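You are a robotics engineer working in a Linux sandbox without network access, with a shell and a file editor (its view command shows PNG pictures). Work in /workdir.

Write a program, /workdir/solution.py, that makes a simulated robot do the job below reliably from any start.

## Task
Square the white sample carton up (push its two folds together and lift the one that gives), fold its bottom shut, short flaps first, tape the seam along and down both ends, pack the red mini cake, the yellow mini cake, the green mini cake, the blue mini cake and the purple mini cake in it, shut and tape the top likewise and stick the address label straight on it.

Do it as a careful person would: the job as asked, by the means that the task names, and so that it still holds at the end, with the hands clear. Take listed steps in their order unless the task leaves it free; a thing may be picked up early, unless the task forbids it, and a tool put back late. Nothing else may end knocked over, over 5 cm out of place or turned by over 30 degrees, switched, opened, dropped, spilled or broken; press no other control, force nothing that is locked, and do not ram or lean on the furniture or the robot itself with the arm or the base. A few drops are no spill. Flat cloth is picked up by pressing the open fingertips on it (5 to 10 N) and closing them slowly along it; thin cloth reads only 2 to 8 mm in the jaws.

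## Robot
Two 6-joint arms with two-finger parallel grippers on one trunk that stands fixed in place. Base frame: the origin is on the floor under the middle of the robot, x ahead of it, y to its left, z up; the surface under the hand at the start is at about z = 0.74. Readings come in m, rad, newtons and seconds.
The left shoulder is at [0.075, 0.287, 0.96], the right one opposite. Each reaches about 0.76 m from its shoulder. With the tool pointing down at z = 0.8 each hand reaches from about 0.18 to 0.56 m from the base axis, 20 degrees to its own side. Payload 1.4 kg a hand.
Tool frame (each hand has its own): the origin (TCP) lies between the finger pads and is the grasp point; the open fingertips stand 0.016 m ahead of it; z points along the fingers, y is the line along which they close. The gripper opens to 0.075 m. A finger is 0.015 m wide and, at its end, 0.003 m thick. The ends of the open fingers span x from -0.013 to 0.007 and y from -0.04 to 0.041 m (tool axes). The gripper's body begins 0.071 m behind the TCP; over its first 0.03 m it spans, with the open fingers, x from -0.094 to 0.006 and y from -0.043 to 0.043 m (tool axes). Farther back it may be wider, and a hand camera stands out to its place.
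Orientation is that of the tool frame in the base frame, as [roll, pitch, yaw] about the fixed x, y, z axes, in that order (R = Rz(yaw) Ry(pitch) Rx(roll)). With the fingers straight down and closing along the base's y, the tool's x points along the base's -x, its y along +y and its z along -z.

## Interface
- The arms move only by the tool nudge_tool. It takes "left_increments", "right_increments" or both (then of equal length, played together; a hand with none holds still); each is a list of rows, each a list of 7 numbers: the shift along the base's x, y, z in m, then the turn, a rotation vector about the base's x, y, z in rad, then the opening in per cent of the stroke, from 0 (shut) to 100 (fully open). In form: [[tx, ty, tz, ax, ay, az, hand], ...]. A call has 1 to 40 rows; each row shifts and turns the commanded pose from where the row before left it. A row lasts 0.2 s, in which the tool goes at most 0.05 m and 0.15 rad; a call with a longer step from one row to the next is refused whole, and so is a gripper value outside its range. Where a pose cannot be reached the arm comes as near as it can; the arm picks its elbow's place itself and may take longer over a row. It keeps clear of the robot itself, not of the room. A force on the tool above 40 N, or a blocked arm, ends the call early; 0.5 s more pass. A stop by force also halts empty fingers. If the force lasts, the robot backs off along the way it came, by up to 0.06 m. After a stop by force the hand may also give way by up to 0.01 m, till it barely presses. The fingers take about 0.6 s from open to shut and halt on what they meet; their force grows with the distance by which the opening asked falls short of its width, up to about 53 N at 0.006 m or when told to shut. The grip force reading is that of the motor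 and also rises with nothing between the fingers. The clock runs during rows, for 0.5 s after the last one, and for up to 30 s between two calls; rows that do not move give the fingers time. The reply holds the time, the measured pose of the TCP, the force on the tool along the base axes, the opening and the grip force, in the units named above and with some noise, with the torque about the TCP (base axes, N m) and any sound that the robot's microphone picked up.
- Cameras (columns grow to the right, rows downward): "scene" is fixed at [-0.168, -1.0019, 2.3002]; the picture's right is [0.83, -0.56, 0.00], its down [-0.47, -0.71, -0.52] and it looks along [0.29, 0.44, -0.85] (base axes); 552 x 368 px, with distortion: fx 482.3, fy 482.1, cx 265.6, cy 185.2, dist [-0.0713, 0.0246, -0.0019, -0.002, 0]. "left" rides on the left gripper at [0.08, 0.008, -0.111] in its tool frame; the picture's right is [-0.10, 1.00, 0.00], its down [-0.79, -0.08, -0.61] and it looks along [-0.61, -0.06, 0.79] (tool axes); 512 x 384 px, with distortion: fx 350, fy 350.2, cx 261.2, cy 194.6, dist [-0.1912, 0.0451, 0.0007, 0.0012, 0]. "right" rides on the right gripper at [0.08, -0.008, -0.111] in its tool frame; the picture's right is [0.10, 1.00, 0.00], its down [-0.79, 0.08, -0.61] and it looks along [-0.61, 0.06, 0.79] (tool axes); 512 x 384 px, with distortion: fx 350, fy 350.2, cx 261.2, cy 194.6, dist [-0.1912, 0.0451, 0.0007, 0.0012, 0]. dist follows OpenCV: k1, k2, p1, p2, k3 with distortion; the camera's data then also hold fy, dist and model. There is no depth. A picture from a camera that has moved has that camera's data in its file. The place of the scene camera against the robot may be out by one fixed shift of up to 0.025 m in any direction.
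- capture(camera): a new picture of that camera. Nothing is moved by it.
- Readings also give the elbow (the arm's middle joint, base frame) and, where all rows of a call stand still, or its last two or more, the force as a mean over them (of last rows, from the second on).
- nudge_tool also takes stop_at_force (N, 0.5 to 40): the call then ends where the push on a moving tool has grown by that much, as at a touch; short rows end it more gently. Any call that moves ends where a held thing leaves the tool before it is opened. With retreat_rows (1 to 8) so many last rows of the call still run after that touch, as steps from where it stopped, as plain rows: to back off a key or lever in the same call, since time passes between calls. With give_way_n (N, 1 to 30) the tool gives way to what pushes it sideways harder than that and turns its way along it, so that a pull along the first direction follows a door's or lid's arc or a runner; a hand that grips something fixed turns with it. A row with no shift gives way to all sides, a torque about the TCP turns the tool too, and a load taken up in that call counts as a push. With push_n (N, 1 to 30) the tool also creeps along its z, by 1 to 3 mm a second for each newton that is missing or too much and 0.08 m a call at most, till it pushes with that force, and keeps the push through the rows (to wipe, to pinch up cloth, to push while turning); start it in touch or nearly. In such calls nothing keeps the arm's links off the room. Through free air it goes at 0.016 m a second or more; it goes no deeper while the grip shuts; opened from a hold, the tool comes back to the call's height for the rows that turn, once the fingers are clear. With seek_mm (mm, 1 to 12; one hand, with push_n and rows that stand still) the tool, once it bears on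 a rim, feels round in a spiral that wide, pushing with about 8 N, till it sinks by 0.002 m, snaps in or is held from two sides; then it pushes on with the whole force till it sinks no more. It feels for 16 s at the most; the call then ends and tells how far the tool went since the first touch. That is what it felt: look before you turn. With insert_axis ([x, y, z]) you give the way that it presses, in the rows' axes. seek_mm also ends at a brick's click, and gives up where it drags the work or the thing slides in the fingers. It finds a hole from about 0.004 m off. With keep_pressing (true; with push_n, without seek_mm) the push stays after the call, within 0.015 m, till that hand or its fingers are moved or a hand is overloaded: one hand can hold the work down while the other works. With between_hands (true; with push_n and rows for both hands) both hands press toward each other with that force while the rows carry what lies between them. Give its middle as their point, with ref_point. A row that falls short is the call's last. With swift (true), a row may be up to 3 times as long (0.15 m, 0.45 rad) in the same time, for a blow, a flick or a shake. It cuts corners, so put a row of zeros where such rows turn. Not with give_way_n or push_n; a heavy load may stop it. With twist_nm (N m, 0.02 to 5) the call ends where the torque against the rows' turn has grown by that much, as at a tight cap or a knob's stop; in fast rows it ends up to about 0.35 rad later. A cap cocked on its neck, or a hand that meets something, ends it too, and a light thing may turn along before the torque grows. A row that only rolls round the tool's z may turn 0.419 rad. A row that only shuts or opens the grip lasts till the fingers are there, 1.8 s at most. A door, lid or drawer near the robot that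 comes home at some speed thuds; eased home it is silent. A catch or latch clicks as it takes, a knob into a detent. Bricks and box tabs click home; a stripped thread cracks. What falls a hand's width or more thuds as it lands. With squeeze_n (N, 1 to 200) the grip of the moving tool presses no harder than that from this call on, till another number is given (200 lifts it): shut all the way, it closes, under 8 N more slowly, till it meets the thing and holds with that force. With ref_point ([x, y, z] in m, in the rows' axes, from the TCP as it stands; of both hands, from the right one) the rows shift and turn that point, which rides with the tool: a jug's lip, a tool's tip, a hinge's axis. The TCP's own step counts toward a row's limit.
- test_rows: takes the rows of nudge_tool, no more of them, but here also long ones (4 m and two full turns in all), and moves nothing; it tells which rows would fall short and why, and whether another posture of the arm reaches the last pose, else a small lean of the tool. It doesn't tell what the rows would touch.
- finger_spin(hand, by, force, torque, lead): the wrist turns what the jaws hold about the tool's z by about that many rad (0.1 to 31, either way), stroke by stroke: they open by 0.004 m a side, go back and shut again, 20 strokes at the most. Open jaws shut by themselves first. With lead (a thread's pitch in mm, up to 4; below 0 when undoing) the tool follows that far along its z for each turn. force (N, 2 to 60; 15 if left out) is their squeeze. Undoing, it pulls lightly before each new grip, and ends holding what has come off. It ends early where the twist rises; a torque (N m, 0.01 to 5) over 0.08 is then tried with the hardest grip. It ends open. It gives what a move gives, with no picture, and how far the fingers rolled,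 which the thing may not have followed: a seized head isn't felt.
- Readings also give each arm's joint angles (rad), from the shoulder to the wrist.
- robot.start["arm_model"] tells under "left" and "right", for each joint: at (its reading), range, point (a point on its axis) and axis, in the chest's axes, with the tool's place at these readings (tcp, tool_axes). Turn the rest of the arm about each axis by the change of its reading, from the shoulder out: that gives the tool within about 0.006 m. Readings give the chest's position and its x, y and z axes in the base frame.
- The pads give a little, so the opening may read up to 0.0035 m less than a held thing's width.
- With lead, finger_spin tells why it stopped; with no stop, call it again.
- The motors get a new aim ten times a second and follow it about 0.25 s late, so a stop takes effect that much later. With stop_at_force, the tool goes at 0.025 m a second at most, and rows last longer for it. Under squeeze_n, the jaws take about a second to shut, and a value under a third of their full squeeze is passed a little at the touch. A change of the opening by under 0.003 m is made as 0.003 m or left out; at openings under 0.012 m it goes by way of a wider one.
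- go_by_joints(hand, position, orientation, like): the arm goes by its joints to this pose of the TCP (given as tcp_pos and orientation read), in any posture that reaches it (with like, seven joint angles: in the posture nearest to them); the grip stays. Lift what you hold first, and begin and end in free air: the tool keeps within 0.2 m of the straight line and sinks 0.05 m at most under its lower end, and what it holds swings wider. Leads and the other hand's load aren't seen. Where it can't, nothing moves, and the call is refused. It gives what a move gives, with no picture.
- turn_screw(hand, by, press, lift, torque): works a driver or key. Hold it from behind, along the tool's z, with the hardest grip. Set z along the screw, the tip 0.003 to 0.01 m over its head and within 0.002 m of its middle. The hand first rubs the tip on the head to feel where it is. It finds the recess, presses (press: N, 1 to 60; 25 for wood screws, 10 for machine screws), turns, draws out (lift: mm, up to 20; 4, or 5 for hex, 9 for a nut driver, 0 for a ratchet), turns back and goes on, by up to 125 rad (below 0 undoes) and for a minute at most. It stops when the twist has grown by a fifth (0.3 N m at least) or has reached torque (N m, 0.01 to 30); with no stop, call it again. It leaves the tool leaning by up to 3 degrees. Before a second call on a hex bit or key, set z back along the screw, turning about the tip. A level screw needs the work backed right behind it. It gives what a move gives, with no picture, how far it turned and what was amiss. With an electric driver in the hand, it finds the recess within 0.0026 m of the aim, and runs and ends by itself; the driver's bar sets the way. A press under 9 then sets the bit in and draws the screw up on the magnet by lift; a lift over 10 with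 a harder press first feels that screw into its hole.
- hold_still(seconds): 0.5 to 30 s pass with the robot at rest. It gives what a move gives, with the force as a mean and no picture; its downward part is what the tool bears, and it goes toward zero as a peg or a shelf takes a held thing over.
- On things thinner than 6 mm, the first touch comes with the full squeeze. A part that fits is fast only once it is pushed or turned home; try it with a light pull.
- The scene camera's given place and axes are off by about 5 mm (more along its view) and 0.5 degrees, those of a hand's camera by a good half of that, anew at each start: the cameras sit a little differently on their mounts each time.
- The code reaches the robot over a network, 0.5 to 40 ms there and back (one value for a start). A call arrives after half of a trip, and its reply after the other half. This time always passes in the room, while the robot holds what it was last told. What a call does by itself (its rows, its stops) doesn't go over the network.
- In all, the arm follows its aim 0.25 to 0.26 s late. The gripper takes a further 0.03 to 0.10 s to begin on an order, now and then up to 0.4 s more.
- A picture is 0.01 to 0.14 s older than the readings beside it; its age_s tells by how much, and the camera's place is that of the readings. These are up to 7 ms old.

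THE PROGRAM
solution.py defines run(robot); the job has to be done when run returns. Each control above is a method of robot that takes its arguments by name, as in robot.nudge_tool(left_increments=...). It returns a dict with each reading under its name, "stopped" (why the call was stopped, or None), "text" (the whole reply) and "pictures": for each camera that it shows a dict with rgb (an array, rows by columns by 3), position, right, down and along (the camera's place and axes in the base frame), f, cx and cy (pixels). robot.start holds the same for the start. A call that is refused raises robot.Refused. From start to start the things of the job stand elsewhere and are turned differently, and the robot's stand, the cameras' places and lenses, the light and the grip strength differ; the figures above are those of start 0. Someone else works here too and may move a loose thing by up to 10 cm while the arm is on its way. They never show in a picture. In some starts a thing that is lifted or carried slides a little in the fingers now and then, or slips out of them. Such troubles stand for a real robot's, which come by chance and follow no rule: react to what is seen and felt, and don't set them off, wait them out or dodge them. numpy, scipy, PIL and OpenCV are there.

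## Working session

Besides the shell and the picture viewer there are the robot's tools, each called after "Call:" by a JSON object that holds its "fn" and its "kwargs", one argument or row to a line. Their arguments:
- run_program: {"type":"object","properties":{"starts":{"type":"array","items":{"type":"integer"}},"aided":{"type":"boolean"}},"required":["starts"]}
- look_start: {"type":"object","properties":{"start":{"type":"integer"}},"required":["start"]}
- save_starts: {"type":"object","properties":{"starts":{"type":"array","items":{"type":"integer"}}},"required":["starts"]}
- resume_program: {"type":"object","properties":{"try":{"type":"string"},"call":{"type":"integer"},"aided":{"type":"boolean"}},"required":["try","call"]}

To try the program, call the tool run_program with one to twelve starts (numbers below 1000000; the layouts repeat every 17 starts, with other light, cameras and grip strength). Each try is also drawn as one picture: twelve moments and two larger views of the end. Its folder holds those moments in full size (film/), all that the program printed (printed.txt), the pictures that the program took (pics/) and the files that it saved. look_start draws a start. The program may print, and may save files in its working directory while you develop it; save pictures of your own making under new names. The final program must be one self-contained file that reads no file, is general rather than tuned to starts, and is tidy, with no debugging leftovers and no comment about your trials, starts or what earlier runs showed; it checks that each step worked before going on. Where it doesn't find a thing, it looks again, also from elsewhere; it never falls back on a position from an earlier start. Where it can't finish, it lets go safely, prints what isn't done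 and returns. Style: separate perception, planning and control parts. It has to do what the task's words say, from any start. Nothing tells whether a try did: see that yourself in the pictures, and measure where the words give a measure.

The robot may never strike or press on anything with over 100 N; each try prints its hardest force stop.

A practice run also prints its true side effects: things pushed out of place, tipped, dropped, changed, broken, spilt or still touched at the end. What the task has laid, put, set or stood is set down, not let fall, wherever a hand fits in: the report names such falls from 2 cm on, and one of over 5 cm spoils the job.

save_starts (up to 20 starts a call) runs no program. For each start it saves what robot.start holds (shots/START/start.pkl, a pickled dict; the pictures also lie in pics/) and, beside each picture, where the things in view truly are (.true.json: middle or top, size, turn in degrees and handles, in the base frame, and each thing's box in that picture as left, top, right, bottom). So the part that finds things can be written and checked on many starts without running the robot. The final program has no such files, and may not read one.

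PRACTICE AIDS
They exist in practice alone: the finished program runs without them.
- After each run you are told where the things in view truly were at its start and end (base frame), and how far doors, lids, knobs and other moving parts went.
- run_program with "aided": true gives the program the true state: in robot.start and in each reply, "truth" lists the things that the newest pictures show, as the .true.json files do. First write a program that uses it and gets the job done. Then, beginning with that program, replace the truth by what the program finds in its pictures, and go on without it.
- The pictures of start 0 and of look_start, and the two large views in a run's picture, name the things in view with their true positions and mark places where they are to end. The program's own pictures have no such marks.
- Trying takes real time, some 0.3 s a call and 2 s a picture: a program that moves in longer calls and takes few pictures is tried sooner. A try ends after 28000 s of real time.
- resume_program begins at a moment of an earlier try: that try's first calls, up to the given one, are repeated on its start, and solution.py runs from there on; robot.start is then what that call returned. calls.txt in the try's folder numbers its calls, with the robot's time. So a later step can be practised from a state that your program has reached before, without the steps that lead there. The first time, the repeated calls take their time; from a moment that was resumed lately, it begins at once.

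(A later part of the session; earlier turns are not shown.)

```bash
cd /workdir/dev; cat finders.py
```

```text
from things import *


# =====================================================================================
# Perception: finding the things
# =====================================================================================
COLOURS = ("red", "yellow", "green", "blue", "purple")
HUES = {"red": (0, 14, 0.5), "brown": (30, 9, 0.56), "yellow": (47, 9, 0.56), "green": (100, 32, 0.3),
        "blue": (225, 18, 0.52), "purple": (302, 26, 0.33), "wood": (35, 14, 0.18)}
WOOD = vec(0.96, 0.85, 0.72)
SOUGHT = {"gun": Gun.lying_at((0, 0), 0), "carton": lying_carton((0, 0), -PI / 2, FLAT), "feeder": Feeder(on_table((0, 0), 0, Feeder.HEIGHT)),
          **{colour: Cake(on_table((0, 0)), colour) for colour in COLOURS}}


class Palette:
    """What white looks like to a hand's camera, by the wood and the white card on the table, and which pixels the open gripper covers."""

    def __init__(self, views):
        grid = plane_grid(on_table((0, 0)), (0.3, 0.7), (-0.8, 0.4), 0.01)
        rgb = np.concatenate([view.sample(view.rgb, view.project(grid)).reshape(-1, 3) for view in views]) + 1.0
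        rgb = rgb[rgb[:, 0] > 100]
        hues = rgb / rgb[:, 1:2]

        def like(colour, within=0.04):
            return np.linalg.norm(hues / colour * colour[1] - 1, axis=1) < within

        wood = max(rgb[::len(rgb) // 150], key=lambda wood: like(wood).sum() + like(wood / WOOD).sum())
        self.white = np.median(rgb[like(wood, 0.08)], 0) / WOOD
        value = np.sort([(view.rgb / self.white).max(2) for view in views], 0)
        dark = cv2.morphologyEx(((value[-2] < 0.5) & (value[-4] < 0.4)).astype(np.uint8), cv2.MORPH_CLOSE, np.ones((15, 15)))
        self.gripper = cv2.dilate(dark, np.ones((9, 9))) > 0


class Evidence:
    """What the pixels of a view say about colours and edges. Dark pixels on the spheres (of the other arm) say nothing."""

    def __init__(self, view, palette, spheres=None, on_wood=None):
        self.view, self.maps = view, {}
        self.rgb = cv2.GaussianBlur((view.rgb / palette.white).astype(np.float32), (0, 0), 0.7)
        height, width = self.rgb.shape[:2]
        pixels = np.mgrid[1.5:height:4, 1.5:width:4][::-1].transpose(1, 2, 0)
        rays = view.rays(pixels.reshape(-1, 2))
        rays /= np.linalg.norm(rays, axis=1)[:, None]

        def as_image(values):
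            return cv2.resize(values.reshape(pixels.shape[:2]).astype(np.float32), (width, height))

        hidden = palette.gripper
        if spheres is not None:
            centres, radii = spheres[0][0] - view.eye, spheres[1] + 0.008
            behind = (rays @ centres.T > np.sqrt(np.maximum((centres ** 2).sum(1) - radii ** 2, 0))).any(1)
            hidden = hidden | (cv2.dilate(as_image(behind) * (self.rgb.max(2) < 0.5), np.ones((9, 9))) > 0)
        self.known = np.pad(~hidden[3:-3, 3:-3], 3).astype(np.float32)
        ground = view.eye + rays * ((TABLE_Z - view.eye[2]) / np.minimum(rays[:, 2:], -1e-6))
        self.on_wood = 1.0 if on_wood is None else as_image(on_wood(ground))

    def colour(self, name):
        """An image that is 1 where the view speaks for this colour and -1 where it speaks against it."""
        if name not in self.maps:
            hue, saturation, value = cv2.split(cv2.cvtColor(self.rgb, cv2.COLOR_RGB2HSV))
            if name == "white":
                pale = saturation < 0.18
                verdict = np.where(pale, 0.15 + 0.85 * self.on_wood, np.minimum(self.colour("brown"), 0)) * (value > 0.28)
            elif name == "black":
                verdict = np.where((value < 0.45) & (saturation * value < 0.15), 1, -1)
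            else:
                middle, spread, least = HUES[name]
                verdict = np.where((np.abs(wrap(hue - middle, 360)) < spread) & (saturation > least) & (saturation * value > 0.07), 1, -1)
            self.maps[name] = (verdict * self.known).astype(np.float32)
        return self.maps[name]

    def shades(self, blur):
        """Brightness, warmth and greenness, blurred."""
        if blur not in self.maps:
            mixture = np.array([[0.3, 0.4, 0.3], [1.5, 0, -1.5], [-0.75, 1.5, -0.75]], np.float32)
            self.maps[blur] = cv2.GaussianBlur(cv2.transform(np.log(self.rgb + 0.08), mixture), (0, 0), blur)
        return self.maps[blur]

    def colour_at(self, name, points):
        """The verdicts on a colour at points given by (row, column, xyz)."""
        return self.view.sample(self.colour(name), self.view.project(points))

    def edges_at(self, pieces, blur):
        """How clearly pieces of edge, given by (row, column, end, xyz), show; below 0 where they do not."""
        ends = self.view.project(pieces).astype(np.float32)
        first, along = ends[:, :, 0], ends[:, :, 1] - ends[:, :, 0]
        across = along[..., ::-1] * np.float32([1, -1]) * (blur / (np.linalg.norm(along, axis=-1, keepdims=True) + 1e-6))
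        spots = [first + part * along for part in (0.15, 0.5, 0.85)]
        steps = np.array([self.view.sample(self.shades(blur), uv + across) - self.view.sample(self.shades(blur), uv - across) for uv in spots])
        contrast = np.maximum(np.linalg.norm(steps.mean(0), axis=-1) - 0.7 * np.sqrt(steps.var(0).sum(-1)), 0)
        return (contrast / (contrast + 0.12) - 0.2) * self.view.sample(self.known, spots[0]) * self.view.sample(self.known, spots[2])


class Outline:
    """Spots on the faces and pieces of the edges of a thing that can be seen from an eye."""
    EDGE_WIDTH = 0.04

    def __init__(self, thing, eye, solids=None, count=26):
        solids = solids or thing.solids()
        step = 2 * thing.SIZE / count
        screen = pose(thing.middle, frame(thing.middle - eye, x=(0.31, 0.53, 0.17)))
        rays = plane_grid(screen, (-thing.SIZE, thing.SIZE), (-thing.SIZE, thing.SIZE), step).reshape(-1, 3) - eye
        pieces = np.concatenate([solid.edges() for solid in solids])
        reach = np.array([solid.hit(eye, np.r_[rays, pieces.mean(1) - eye]) for solid in solids])
        nearest, colours = reach.min(0), np.array([solid.colour for solid in solids])[reach[:, :len(rays)].argmin(0)]
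        self.pieces, nearest = pieces[nearest[len(rays):] > 0.998], nearest[:len(rays)]
        self.spots = {colour: eye + rays[chosen] * nearest[chosen, None] for colour in set(colours)
                      for chosen in [(colours == colour) & np.isfinite(nearest)] if chosen.any()}
        self.area = step ** 2
        ends = (self.pieces - eye) @ screen[:3, :3]
        ends = ends[..., :2] / ends[..., 2:]
        length = np.linalg.norm(ends[:, 1] - ends[:, 0], axis=1) + 1e-9
        along, offset = (ends[:, 1] - ends[:, 0]) / length[:, None], ends.mean(1)[:, None] - ends.mean(1)
        overlap = ((along @ along.T) ** 8 * np.exp(-((offset * along[:, ::-1] * (1, -1)).sum(2) / 0.012) ** 2)
                   * np.maximum(1 - np.abs((offset * along).sum(2)) / length, 0))
        self.edge_areas = self.EDGE_WIDTH * np.minimum(length * norm(thing.middle - eye), 0.04) / np.maximum(overlap.sum(1), 1)

    def agreement(self, evidence, moves, blur=None):
        """For each of the moves, the area (m2) of the thing that the evidence then speaks for; with a blur, edges count too."""
        def after(points):
            return (points.reshape(-1, 3) @ moves[:, :3, :3].transpose(0, 2, 1) + moves[:, None, :3, 3]).reshape(len(moves), *points.shape)

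        total = self.area * sum(evidence.colour_at(colour, after(spots)).sum(1) for colour, spots in self.spots.items())
        if blur and len(self.pieces):
            total = total + evidence.edges_at(after(self.pieces), blur) @ self.edge_areas
        return total


def slides(about, xs, ys, angles):
    """All moves along the table by these shifts and turns."""
    x, y, angle = (values.ravel() for values in np.meshgrid(xs, ys, angles))
    moves = np.tile(np.eye(4), (len(x), 1, 1))
    moves[:, :3, :3] = turns(2, angle)
    moves[:, :3, 3] = about - moves[:, :3, :3] @ about + np.c_[x, y, 0 * x]
    return moves


def around(reach, step):
    return np.arange(-round(reach / step), round(reach / step) + 1) * step


def agreement(thing, evidences, blur, moves=np.eye(4)[None]):
    solids = thing.solids()
    return sum(Outline(thing, evidence.view.eye, solids).agreement(evidence, moves, blur) for evidence in evidences)


def nudged(thing, evidences, step, blur):
    """The thing slid to the nearest place where it agrees best with the pictures."""
    for _ in range(3):
        steps = around(2 * step, step)
        moves = slides(thing.middle, steps, steps, steps / (0.6 * thing.SIZE) if thing.TURN else [0])
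        last, thing = thing, thing.moved_to(moves[agreement(thing, evidences, blur, moves).argmax()] @ thing.T)
        if separation(last, thing) < 1.9 * step:
            break
    return thing


def rough_places(thing, evidences, reach, turn, count, eye=None, free=None):
    """The likeliest distinct places of a thing, by colours alone, within a reach (x, y) and a turn of where it is thought to be."""
    step = 0.008 + 0.04 * thing.SIZE
    moves = slides(thing.middle, around(reach[0], step), around(reach[1], step), around(turn, step / (0.6 * thing.SIZE)))
    if free:
        moves = moves[free((moves @ np.r_[thing.middle, 1])[:, :3])]
    scores = np.zeros(len(moves))
    for evidence in evidences:
        outline = Outline(thing, evidence.view.eye if eye is None else eye, count=18)
        shown = np.flatnonzero(evidence.view.shows(evidence.view.project((moves @ np.r_[thing.middle, 1])[:, :3]), -80))
        for chosen in np.array_split(shown, len(shown) // 2000 + 1) if len(shown) else ():
            scores[chosen] += outline.agreement(evidence, moves[chosen])
    marks, places = np.concatenate([moves @ np.r_[thing.middle + 0.5 * thing.SIZE * side * EX, 1] for side in (-1, 1)], 1), []
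    for _ in range(count):
        places.append(thing.moved_to(moves[scores.argmax()] @ thing.T))
        scores[np.linalg.norm(marks - marks[scores.argmax()], axis=1) < 3 * step] = -9
    return places


def likeness(thing, evidences, shown=0.6):
    """The share of a thing's surface that has its colours, of what the pictures show; that counts as no less than `shown` of one view."""
    spots = [(evidence, colour, points[None]) for evidence in evidences for colour, points in Outline(thing, evidence.view.eye).spots.items()]
    fitting = np.concatenate([evidence.colour_at(colour, points)[0] > 0 for evidence, colour, points in spots])
    visible = sum(evidence.view.sample(evidence.known, evidence.view.project(points)).sum() for evidence, _, points in spots)
    return fitting.sum() / max(visible, shown * len(fitting) / len(evidences))


def find(thing, evidences, reach=0.12, turn=35 * DEG, shown=0.6):
    """A rigid thing near where it is thought to be, or None."""
    found = rough_places(thing, evidences, (reach, reach), min(turn, thing.TURN), 2)
    for step, blur in ((0.004, 3), (0.001, 1.2)):
        found = [nudged(thing, evidences, step, blur) for thing in found]
    thing = max(found, key=lambda thing: agreement(thing, evidences, 1.2))
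    return thing if likeness(thing, evidences, shown) > 0.6 else None


def find_nose(nose, grip, evidences):
    """The nose of the gun in the hand, or None. Between the fingers the gun may lean about their closing line, and slide."""
    for reach, step, blur in ((0.03, 0.003, 3), (0.004, 0.001, 1.2)):
        plane = nose.T @ pose(grip[:3, 3], rx(PI / 2))
        moves = plane @ slides(vec(0, 0, 0), around(reach, step), [0], around(reach, step) / grip[0, 3]) @ inv(plane)
        nose = nose.moved_to(moves[agreement(nose, evidences, blur, moves).argmax()] @ nose.T)
    return nose if likeness(nose, evidences, 0.3) > 0.6 else None


def seam_offset(carton, evidences):
    """How far to the side of its known place the right end of the seam shows, which is the camera's own error."""
    seen = nudged(nudged(carton, evidences, 0.002, 2), evidences, 0.001, 1.3)
    return np.clip(tf(inv(carton.T), seen.at(END, 0, 0))[1], -0.006, 0.006) * carton.T[:3, 1]


def reshaped(carton, expected, evidences, reach, turn, step, blur):
    """The carton with the shear and the flap angles, within a reach of its own, that agree best with the pictures."""
    def worth(variant):
        surprise = sum(abs(variant.flaps[key] - expected.flaps[key]) for key in variant.flaps) + abs(variant.shear - expected.shear)
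        return agreement(variant, evidences, blur) - 0.002 * surprise

    if carton.shut:
        return nudged(carton.closed(), evidences, step, blur)
    shears = np.unique(np.minimum(carton.shear + around(reach / 2.5, turn / 1.5), FLAT))
    carton = max((nudged(carton.sheared(shear), evidences, step, blur) for shear in shears), key=worth)
    for key in () if carton.shear > 60 * DEG else LONG_FLAPS + SHORT_FLAPS:
        angles = np.unique(np.clip(carton.flaps[key] + around(reach, turn), -60 * DEG, (80 if key in LONG_FLAPS else 104) * DEG))
        carton = max((carton.folded({key: angle}) for angle in angles), key=worth)
    return nudged(carton, evidences, step, blur)


def find_carton(guesses, evidences):
    """The carton, starting from guesses of its state; the first is the likeliest."""
    results = []
    for guess in guesses:
        found = [nudged(carton, evidences, 0.006, 4) for carton in [guess] + rough_places(guess, evidences, (0.13, 0.13), 35 * DEG, 2)]
        carton = max(found, key=lambda carton: agreement(carton, evidences, 4))
        for reach, turn, step, blur in ((48, 8, 0.004, 3), (32, 4, 0.002, 2), (4, 2, 0.001, 1.3)):
            carton = reshaped(carton, guess, evidences, reach * DEG, turn * DEG, step, blur)
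        results.append(carton)
    return max(results, key=lambda carton: agreement(carton, evidences, 1.3) + 0.005 * (carton is results[0])
               + 0.05 * carton.shut * taped_share(carton, evidences, -0.115, 0.115))


def find_border(evidences, T, reach, turn, half_length, inner, outer):
    """The frame, near T, of a straight border on the table with one colour (name, sign) behind it and another before it."""
    moves = T @ slides(vec(0, 0, 0), around(reach[0], 0.005), around(reach[1], 0.02), around(turn, 0.004 / half_length))
    band = np.array([(x, y, 0, 1) for x in (0.003, 0.012, 0.03) for y in np.linspace(-half_length, half_length, 14)])
    scores = 0
    for (colour, sign), side in ((inner, 1), (outer, -1)):
        points = ((band * (side, 1, 1, 1)) @ moves.transpose(0, 2, 1))[..., :3]
        scores = scores + sign * np.tanh(sum(evidence.colour_at(colour, points) for evidence in evidences) / 2).sum(1)
    return moves[scores.argmax()]


def showing(evidences, point):
    return [evidence for evidence in evidences if evidence.view.shows(evidence.view.project(point), -30)]


def has_left(thing, evidence):
    """Whether bare wood shows where a thing is thought to be."""
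    spots = Outline(thing, evidence.view.eye).spots
    return np.concatenate([(evidence.colour_at("wood", points[None]) > 0) & (evidence.colour_at(colour, points[None]) < 0)
                           for colour, points in spots.items()], 1).mean() > 0.6


def edge_fit(thing, evidences):
    """How clearly, on average, the edges of a thing show at about the place where it is thought to be; near 0 if it is not there."""
    thing, total, shown = nudged(thing, evidences, 0.002, 3), 0, 0
    for evidence in evidences:
        outline = Outline(thing, evidence.view.eye)
        clearness = evidence.edges_at(outline.pieces[None], 2)[0]
        total, shown = total + clearness @ outline.edge_areas, shown + (clearness != 0) @ outline.edge_areas
    return total / max(shown, 0.02)


def find_moved(things, evidences):
    """Those of the named things that have left their places and show elsewhere."""
    moved_things = {}
    for name, thing in things.items():
        views = [evidence for evidence in evidences if has_left(thing, evidence)]
        found = find(thing, views, shown=0.8) if views else None
        if found and separation(found, thing) > 0.02:
            moved_things[name] = found
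    return moved_things


def stays(thing, evidences):
    """Whether what little the pictures show of a thing is where it is thought to be."""
    return likeness(thing, evidences, 0.05) > 0.6


def find_anywhere(thing, evidences, bench, others):
    """A rigid thing anywhere on the bench beside the other things, from views of the whole table, or None."""
    def free(points):
        return np.all([np.abs(bench.inside(points) - 0.3) < 0.3] + [block.distance(points) > 0.018 for other in others for block in other.blocks()], 0)

    thing = thing.moved_to(shifted(thing.T, np.r_[vec(0.48, -0.2) - thing.middle[:2], 0]))
    places = rough_places(thing, evidences, (0.32, 0.68), thing.TURN, 3 if thing.TURN else 6, thing.middle + 2 * EZ, free)
    found = [find(place, showing(evidences, place.middle), 0.02, 10 * DEG) for place in places if showing(evidences, place.middle)]
    return max((thing for thing in found if thing and free(thing.middle)),
               key=lambda thing: agreement(thing, showing(evidences, thing.middle), 1.2), default=None)


def find_things(evidences):
    """Whatever views of the whole table show of the things as they are laid out for the job."""
    bench = Bench(find_border(evidences, on_table((0.28, -0.2)), (0.2, 0), 16 * DEG, 0.55, ("wood", 1), ("wood", -1)))
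    board = Board(find_border(evidences, bench.T @ pose((0.52, 0, 0)), (0.08, 0.22), 12 * DEG, 0.2, ("white", 1), ("wood", 1)))
    things = {"bench": bench, "board": board}
    for name, thing in SOUGHT.items():
        thing = find_anywhere(thing, evidences, bench, things.values())
        if thing:
            things[name] = thing
    return things


def share(colour, evidences, T, x_range, y_range):
    """The share of a rectangle in the xy plane of T that has the colour, in the view from its z side that shows most of that.
    Up to half of the rectangle may be hidden."""
    grid = plane_grid(T, x_range, y_range, 0.003)
    return max([(evidence.colour_at(colour, grid) > 0).mean() / max(evidence.view.sample(evidence.known, evidence.view.project(grid)).mean(), 0.5)
                for evidence in evidences if unit(evidence.view.eye - T[:3, 3]) @ T[:3, 2] > 0.2], default=0)


def holds(carton, colour, evidences):
    """Whether the top of a cake shows inside the open carton."""
    return share(colour, evidences, carton.T @ pose((FLOOR + 0.035) * EZ), (-0.115, 0.115), (-0.08, 0.08)) > 0.015


def taped_share(carton, evidences, first, last):
    """The share of the seam between two places along it on which tape shows."""
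    return share("brown", evidences, carton.T @ pose(TOP * EZ), (first, last), (-0.007, 0.008))


def taped_depth(carton, evidences, side):
    """How far the tape reaches down an end wall."""
    wall = carton.T @ pose((side * END, 0, TOP), frame(side * EX, x=-EZ))
    depths = np.arange(0.015, 0.05, 0.003)
    return next((depth for depth in depths if share("brown", evidences, wall, (depth, depth + 0.001), (-0.05, 0.05)) < 0.25), depths[-1])
```

```bash
cd /workdir/dev; cat things.py; cat search.py
```

```text
from planning import *


# =====================================================================================
# The things of the job
# =====================================================================================
LENGTH, WIDTH, HEIGHT, FLAP, CARD = 0.2435, 0.1735, 0.101, 0.086, 0.0035
SHORT_HEIGHT = HEIGHT - 2 * CARD
END, TOP, FLOOR = (LENGTH + CARD) / 2, (HEIGHT + CARD) / 2, (CARD - SHORT_HEIGHT) / 2
LEFT_FLAP, RIGHT_FLAP, NEAR_FLAP, FAR_FLAP = (1, 0, -1), (1, 0, 1), (1, 1, -1), (1, 1, 1)
LONG_FLAPS, SHORT_FLAPS = (NEAR_FLAP, FAR_FLAP), (LEFT_FLAP, RIGHT_FLAP)
FLAT = 88 * DEG


class Thing:
    """Something on the table. Its blocks keep the arms away; its solids say how it looks.
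    SIZE is its extent about its MIDDLE, and TURN how far it has to be turned either way to look for it."""
    MIDDLE, SIZE, TURN = vec(0, 0, 0), 0.1, PI

    def __init__(self, T):
        self.T = T

    @property
    def middle(self):
        return tf(self.T, self.MIDDLE)

    def at(self, x, y, z):
        return tf(self.T, (x, y, z))

    def moved_to(self, T):
        twin = copy.copy(self)
        twin.T = T
        return twin


class Carton(Thing):
    """The carton's frame lies in its middle, x along the seam and z through the end that is being worked on.
    Flaps are named (end, axis, side); their angles count inward from the wall. Shear is what it lacks of being square."""
    SIZE, TURN = 0.25, 80 * DEG

    def __init__(self, T, flaps=None, shear=0.0):
        super().__init__(T)
        self.shear = shear
        self.flaps = dict(flaps or {(end, axis, side): 0.0 for end in (1, -1) for axis in (0, 1) for side in (1, -1)})

    def folded(self, flaps):
        return Carton(self.T, {**self.flaps, **flaps}, self.shear)

    def closed(self, angle=PI / 2):
        """The carton with level short flaps and the long ones at the angle."""
        return self.folded({key: angle if key in LONG_FLAPS else PI / 2 for key in LONG_FLAPS + SHORT_FLAPS})

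    def sheared(self, shear):
        """The carton with another shear; a lying one keeps the wall under it in place."""
        return lying_carton(*footing(self), shear, self.flaps) if self.lies else Carton(self.T, self.flaps, shear)

    @property
    def lies(self):
        return abs(self.T[2, 2]) < 0.5

    @property
    def shut(self):
        return min(self.flaps[key] for key in LONG_FLAPS) > 75 * DEG

    @property
    def gapes(self):
        """Whether the opening is square and the long flaps lean well away from it."""
        return max(self.flaps[key] for key in LONG_FLAPS) < -12 * DEG and abs(self.shear) < 5 * DEG

    @property
    def gap(self):
        """Where the free edges of the long flaps stand, across the seam."""
        return [key[2] * (WIDTH / 2 - FLAP * np.sin(self.flaps[key])) for key in LONG_FLAPS]

    @property
    def traps_short_flaps(self):
        return min(self.flaps[key] for key in SHORT_FLAPS) > 68 * DEG and self.flaps[FAR_FLAP] > 28 * DEG

    def other_end(self):
        """The same carton with its frame turned to the other end."""
        flaps = {(-end, axis, -side if axis else side): angle for (end, axis, side), angle in self.flaps.items()}
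        return Carton(self.T @ pose(R=rx(PI)), flaps, -self.shear)

    def hinge(self, end, axis, side):
        """Frame on a flap's crease: x outward, z along the wall toward the flap."""
        skew = rz(-self.shear)
        if axis:
            middle, outward = skew[:, 1] * WIDTH / 2 * side + end * HEIGHT / 2 * EZ, side * EY
        else:
            middle, outward = EX * LENGTH / 2 * side + end * SHORT_HEIGHT / 2 * EZ, side * skew[:, 0]
        return self.T @ pose(middle, frame(end * EZ, x=outward))

    def flap(self, key, angle=None):
        """The crease's frame, turned inward with its flap."""
        return self.hinge(*key) @ pose(R=ry(-(self.flaps[key] if angle is None else angle)))

    def blocks(self, without=(), without_walls=(), trim=0.0):
        blocks = []
        for key in self.flaps:
            half, height = (WIDTH, LENGTH)[key[1]] / 2 - trim, (SHORT_HEIGHT, HEIGHT)[key[1]]
            if key[0] == 1 and key not in without_walls:
                blocks.append(Block(self.hinge(*key), (-CARD / 2, CARD / 2), (-half, half), (-height, 0), "white"))
            if key not in without:
                blocks.append(Block(self.flap(key), (-CARD / 2, CARD / 2), (2 * trim - half, half - 2 * trim), (trim, FLAP), "white"))
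        return blocks

    def solids(self):
        return self.blocks(trim=0.002)

    def points(self, count=7):
        """Points on the outlines of the walls and flaps."""
        outline = np.array([(0, y, z) for y in np.linspace(-1, 1, count) for z in (-1, 0, 1)])
        return np.concatenate([tf(block.T, outline * block.half) for block in self.blocks()])


def on_table(place, yaw=0.0, height=0.0):
    return pose((place[0], place[1], TABLE_Z + height), rz(yaw))


def lying(yaw):
    """Axes of a carton that lies on a long wall with its working end toward the robot."""
    return rz(yaw) @ rx(PI / 2)


def lying_carton(place, yaw, shear, flaps=None):
    """A carton on its long wall, the middle of that wall at the place."""
    middle = vec(np.sin(shear) * WIDTH / 2, CARD / 2 + max(0.003, np.cos(shear) * WIDTH / 2), 0)
    return Carton(pose((place[0], place[1], TABLE_Z), lying(yaw)) @ pose(middle), flaps, shear)


def footing(carton):
    """Place and yaw of the wall on which a carton lies."""
    return carton.at(-np.sin(carton.shear) * WIDTH / 2, 0, 0)[:2], azimuth(carton.T[:3, 0])


def ready_to_pack(site):
    """A carton that stands on its shut bottom with its long flaps spread."""
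    return Carton(site @ pose(TOP * EZ, rx(PI))).closed().other_end().folded({key: -25 * DEG for key in LONG_FLAPS})


class Gun(Thing):
    """The tape gun's frame lies in its roller, x from the handle to the roller, y toward the roll and z along the roller."""
    MASS, CENTRE, MIDDLE = 0.42, vec(-0.125, 0.045, 0), vec(-0.1415, 0.0505, 0)
    AXLE, ROLLER, HALF_WIDTH, SIZE, THICKNESS = vec(-0.1045, 0.059, 0), 0.012, 0.029, 0.16, 0.012
    BALLS = np.vstack([balls((0, 0, -0.015), (0, 0, 0.015), 0.015, 2), balls((-0.03, 0.012, 0), (-0.055, 0.015, 0), 0.027, 2),
                       [np.r_[vec(-0.1045, 0.059, 0) + 0.031 * heading(a), 0.029] for a in np.arange(8) * PI / 4],
                       balls((-0.15, 0.005, -0.011), (-0.15, 0.09, -0.011), 0.018, 3), balls((-0.17, 0.032, 0), (-0.283, 0.032, 0), 0.017, 5)])

    @classmethod
    def lying_at(cls, place, yaw):
        return cls(on_table(place, yaw, cls.HALF_WIDTH) @ pose(-cls.MIDDLE))

    def points(self):
        return tf(self.T, [(x, y, z) for z in (-0.025, 0.025) for x, y in (
            (0.012, 0), (-0.02, 0.04), (-0.06, -0.005), (-0.06, 0.09), (-0.1045, 0.113), (-0.15, 0.095), (-0.15, 0), (-0.22, 0.032), (-0.295, 0.032))])

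    def blocks(self):
        return [Block(self.T, (-0.158, -0.05), (0.0, 0.113), (-0.029, 0.029)), Block(self.T, (-0.06, 0.012), (-0.012, 0.04), (-0.029, 0.029)),
                Block(self.T, (-0.295, -0.15), (0.021, 0.043), (-0.029, 0.017))]

    def solids(self):
        axle = self.T @ pose(self.AXLE)
        return [Block(self.T, (-0.293, -0.166), (0.023, 0.043), (-0.016, 0.016), "red"),
                Drum(axle, 0.036, (0.02, 0.0235), "red"), Drum(axle, 0.054, (-0.025, 0.023), "brown")]


class GunNose(Gun):
    """The front of the gun as it shows from below: the tape on its way from the roll to the roller."""
    MIDDLE, SIZE = vec(-0.04, 0.01, 0), 0.065

    def solids(self):
        tape = (-0.022, 0.026)
        return [Block(self.T, (-0.007, 0.013), (-0.015, 0.005), tape, "brown"), Drum(self.T @ pose(self.AXLE), 0.054, tape, "brown"),
                Block(self.T @ pose(R=rz(28 * DEG)), (-0.012, -0.011), (-0.006, 0.09), tape, "brown")]


class Cake(Thing):
    """A mini cake; its frame lies in the middle of its base."""
    RADIUS, HEIGHT, MIDDLE, SIZE, TURN = 0.0275, 0.04, vec(0, 0, 0.02), 0.06, 0
    MASS, CENTRE, THICKNESS = 0.015, MIDDLE, 0.03
    BALLS = np.array([np.r_[0.009 * heading(a)[:2], 0.02, 0.02] for a in np.arange(4) * PI / 2])

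    def __init__(self, T, colour):
        super().__init__(T)
        self.colour = colour

    def blocks(self):
        return [Drum(self.T, self.RADIUS, (0, self.HEIGHT))]

    def solids(self):
        return [Drum(self.T, 0.0255, (0.026, 0.037), self.colour), Drum(self.T, 0.008, (0.03, 0.0372), self.colour),
                Drum(self.T, 0.0272, (0.009, 0.027), "white")]


class Feeder(Thing):
    """The label feeder; its frame lies in the middle of the label, x from the free end inward."""
    LABEL, OVERHANG, HEIGHT, MIDDLE = vec(0.114, 0.076), 0.025, 0.075, vec(0.02, 0, -0.02)

    def blocks(self):
        return [Block(self.T, (-0.033, 0.087), (-0.06, 0.06), (-self.HEIGHT, 0)), self.solids()[1]]

    def solids(self):
        return [Block(self.T, (-0.026, 0.081), (-0.058, 0.058), (-self.HEIGHT, -0.001), "black"),
                Block(self.T, (-0.057, 0.057), (-0.038, 0.038), (-0.0005, 0), "white")]


class Bench(Thing):
    """The table top; its frame lies on the near edge, x inward."""

    def inside(self, points):
        """How far points lie behind the near edge."""
        return tf(inv(self.T), points)[..., 0]

    def blocks(self):
        return [Block(self.T, (0.68, 1), (-1, 1), (0, 0.2))]


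class Board(Thing):
    """The board with the instructions; its frame lies in the middle of its foot, x away from the robot."""

    def blocks(self):
        return [Block(self.T @ pose(R=ry(12 * DEG)), (0, 0.2), (-0.23, 0.23), (-0.1, 0.33))]


def carried(T, spheres):
    return np.c_[tf(T, spheres[:, :3]), spheres[:, 3]]


def separation(a, b):
    """How far apart two places of a thing are, with turns counted in."""
    return norm(a.middle - b.middle) + 0.1 * norm(difference(a.T, b.T)[3:])


def stands_at(thing, site, distance, angle):
    off = difference(thing.T, site)
    return norm(off[:2]) < distance and abs(off[5]) < angle
from finders import *


def roomiest(merits, step=1):
    """Merits by (waypoint, manner, setting): one manner, and a setting at each waypoint that changes by little.
    Returns the manner, the settings and their least merit."""
    cost = np.exp(-np.clip(merits, -0.5, 0.5) / 0.06)
    settings = np.arange(merits.shape[2])
    change = np.abs(settings[:, None] - settings)
    change = np.where(change > step, 1e9, 0.003 * change ** 2)
    total, came_from = cost[0], []
    for row in cost[1:]:
        options = total[:, None, :] + change
        came_from.append(options.argmin(2))
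        total = options.min(2) + row
    manner, setting = np.unravel_index(total.argmin(), total.shape)
    chosen = [setting]
    for back in came_from[::-1]:
        chosen.insert(0, back[manner, chosen[0]])
    return manner, chosen, float(merits[np.arange(len(chosen)), manner, chosen].min())


ATTITUDES = np.array([rz(a * DEG) @ ry((p - 90) * DEG) @ FINGERS_DOWN @ rz(r * DEG)
                      for p in range(20, 101, 10) for a in range(-105, 106, 15) for r in range(-100, 101, 25)])


def best_pair(arms, poses, merits, opening, count=40):
    """Of each hand's paths, poses by (waypoint, choice), the two that are roomiest together, and their merit."""
    top = {hand: np.argsort(-merits[hand])[:count] for hand in SIDE}
    spheres = {hand: [arms.spheres(hand, poses[hand][:, k], opening) for k in top[hand]] for hand in SIDE}
    found = (-9, 0, 0)
    for i, a in zip(top["left"], spheres["left"]):
        for j, b in zip(top["right"], spheres["right"]):
            own = min(merits["left"][i], merits["right"][j]) + 0.05 * (merits["left"][i] + merits["right"][j])
            if own > found[0]:
                found = max(found, (min(own, 12 * gaps_between(a, b).min()), i, j))
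    return {"left": poses["left"][:, found[1]], "right": poses["right"][:, found[2]]}, found[0]


def smoothest(poses, merits, turn=0.45, stiffness=0.3):
    """One of the poses, given by (waypoint, choice), at each waypoint: roomy ones, with small turns between them."""
    good = [np.argsort(-row)[:400] for row in merits]
    total, came_from = 0, []
    for k, chosen in enumerate(good):
        if k:
            trace = poses[k][chosen, :3, :3].reshape(-1, 9) @ poses[k - 1][good[k - 1], :3, :3].reshape(-1, 9).T
            angle = np.arccos(np.clip((trace - 1) / 2, -1, 1))
            options = total + np.where(angle > turn, 1e9, stiffness * angle ** 2)
            came_from.append(options.argmin(1))
            total = options.min(1)
        total = total + np.exp(-np.clip(merits[k][chosen], -0.5, 0.5) / 0.06)
    picks = [int(total.argmin())]
    for back in came_from[::-1]:
        picks.insert(0, back[picks[0]])
    picks = [chosen[pick] for chosen, pick in zip(good, picks)]
    return [row[k] for row, k in zip(poses, picks)], min(row[k] for row, k in zip(merits, picks)) - 9 * (total.min() > 1e8)


def smoothest_pair(arms, poses, merits, opening, **options):
    """Paths for both hands that also keep them clear of each other."""
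    def beside(hand, path):
        return smoothest(poses[hand], [kept_apart(arms, hand, choices, row, opening, arms.spheres(OTHER[hand], [T], opening))
                                       for row, choices, T in zip(merits[hand], poses[hand], path)], **options)

    results = []
    for hand in SIDE:
        paths, worth = {hand: smoothest(poses[hand], merits[hand], **options)[0]}, {}
        for _ in range(3):
            hand = OTHER[hand]
            paths[hand], worth[hand] = beside(hand, paths[OTHER[hand]])
        results.append((paths, min(worth.values())))
    return max(results, key=lambda result: result[1])


def between(A, B, part):
    return moved(A, difference(A, B) * part)


def best(choices, merits, what, enough=0.3, liking=0.0):
    """The choice with the highest merit; among those with enough, the best liked."""
    k = int(np.argmax(np.minimum(merits, enough) + 0.01 * np.asarray(merits) + liking))
    require(merits[k], what)
    return choices[k]


def first_fit(here, sites, tests, what, to_stay=0.05, to_go=0.14):
    """The thing where it is, or else at the nearest of the sites, if its least merit in the tests is enough; else the best of them."""
    found = (-9, here)
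    for site in [here] + sorted(sites, key=lambda site: separation(site, here)):
        merit = 9
        for test in tests:
            if merit > found[0]:
                merit = min(merit, test(site))
        if merit > found[0]:
            found = (merit, site)
        if merit > (to_stay if site is here else to_go):
            break
    require(found[0], what)
    return here if separation(found[1], here) < 0.013 else found[1]


def require(merit, what):
    if merit < -0.04:
        raise Cramped("there is no room or reach to %s" % what)


def apart(arms, hand, poses, opening, spheres):
    """Merits of poses for keeping clear of the other arm in all of its given postures."""
    own = arms.spheres(hand, poses, opening)
    return 0.03 + 10 * np.min([gaps_between(own, (centres[None], spheres[1])) for centres in spheres[0]], 0)


def kept_apart(arms, hand, poses, merits, opening, spheres):
    merits, fit = np.array(merits), np.asarray(merits) > -0.1
    if fit.any():
        merits[fit] = np.minimum(merits[fit], apart(arms, hand, poses[fit], opening, spheres))
    return merits
```

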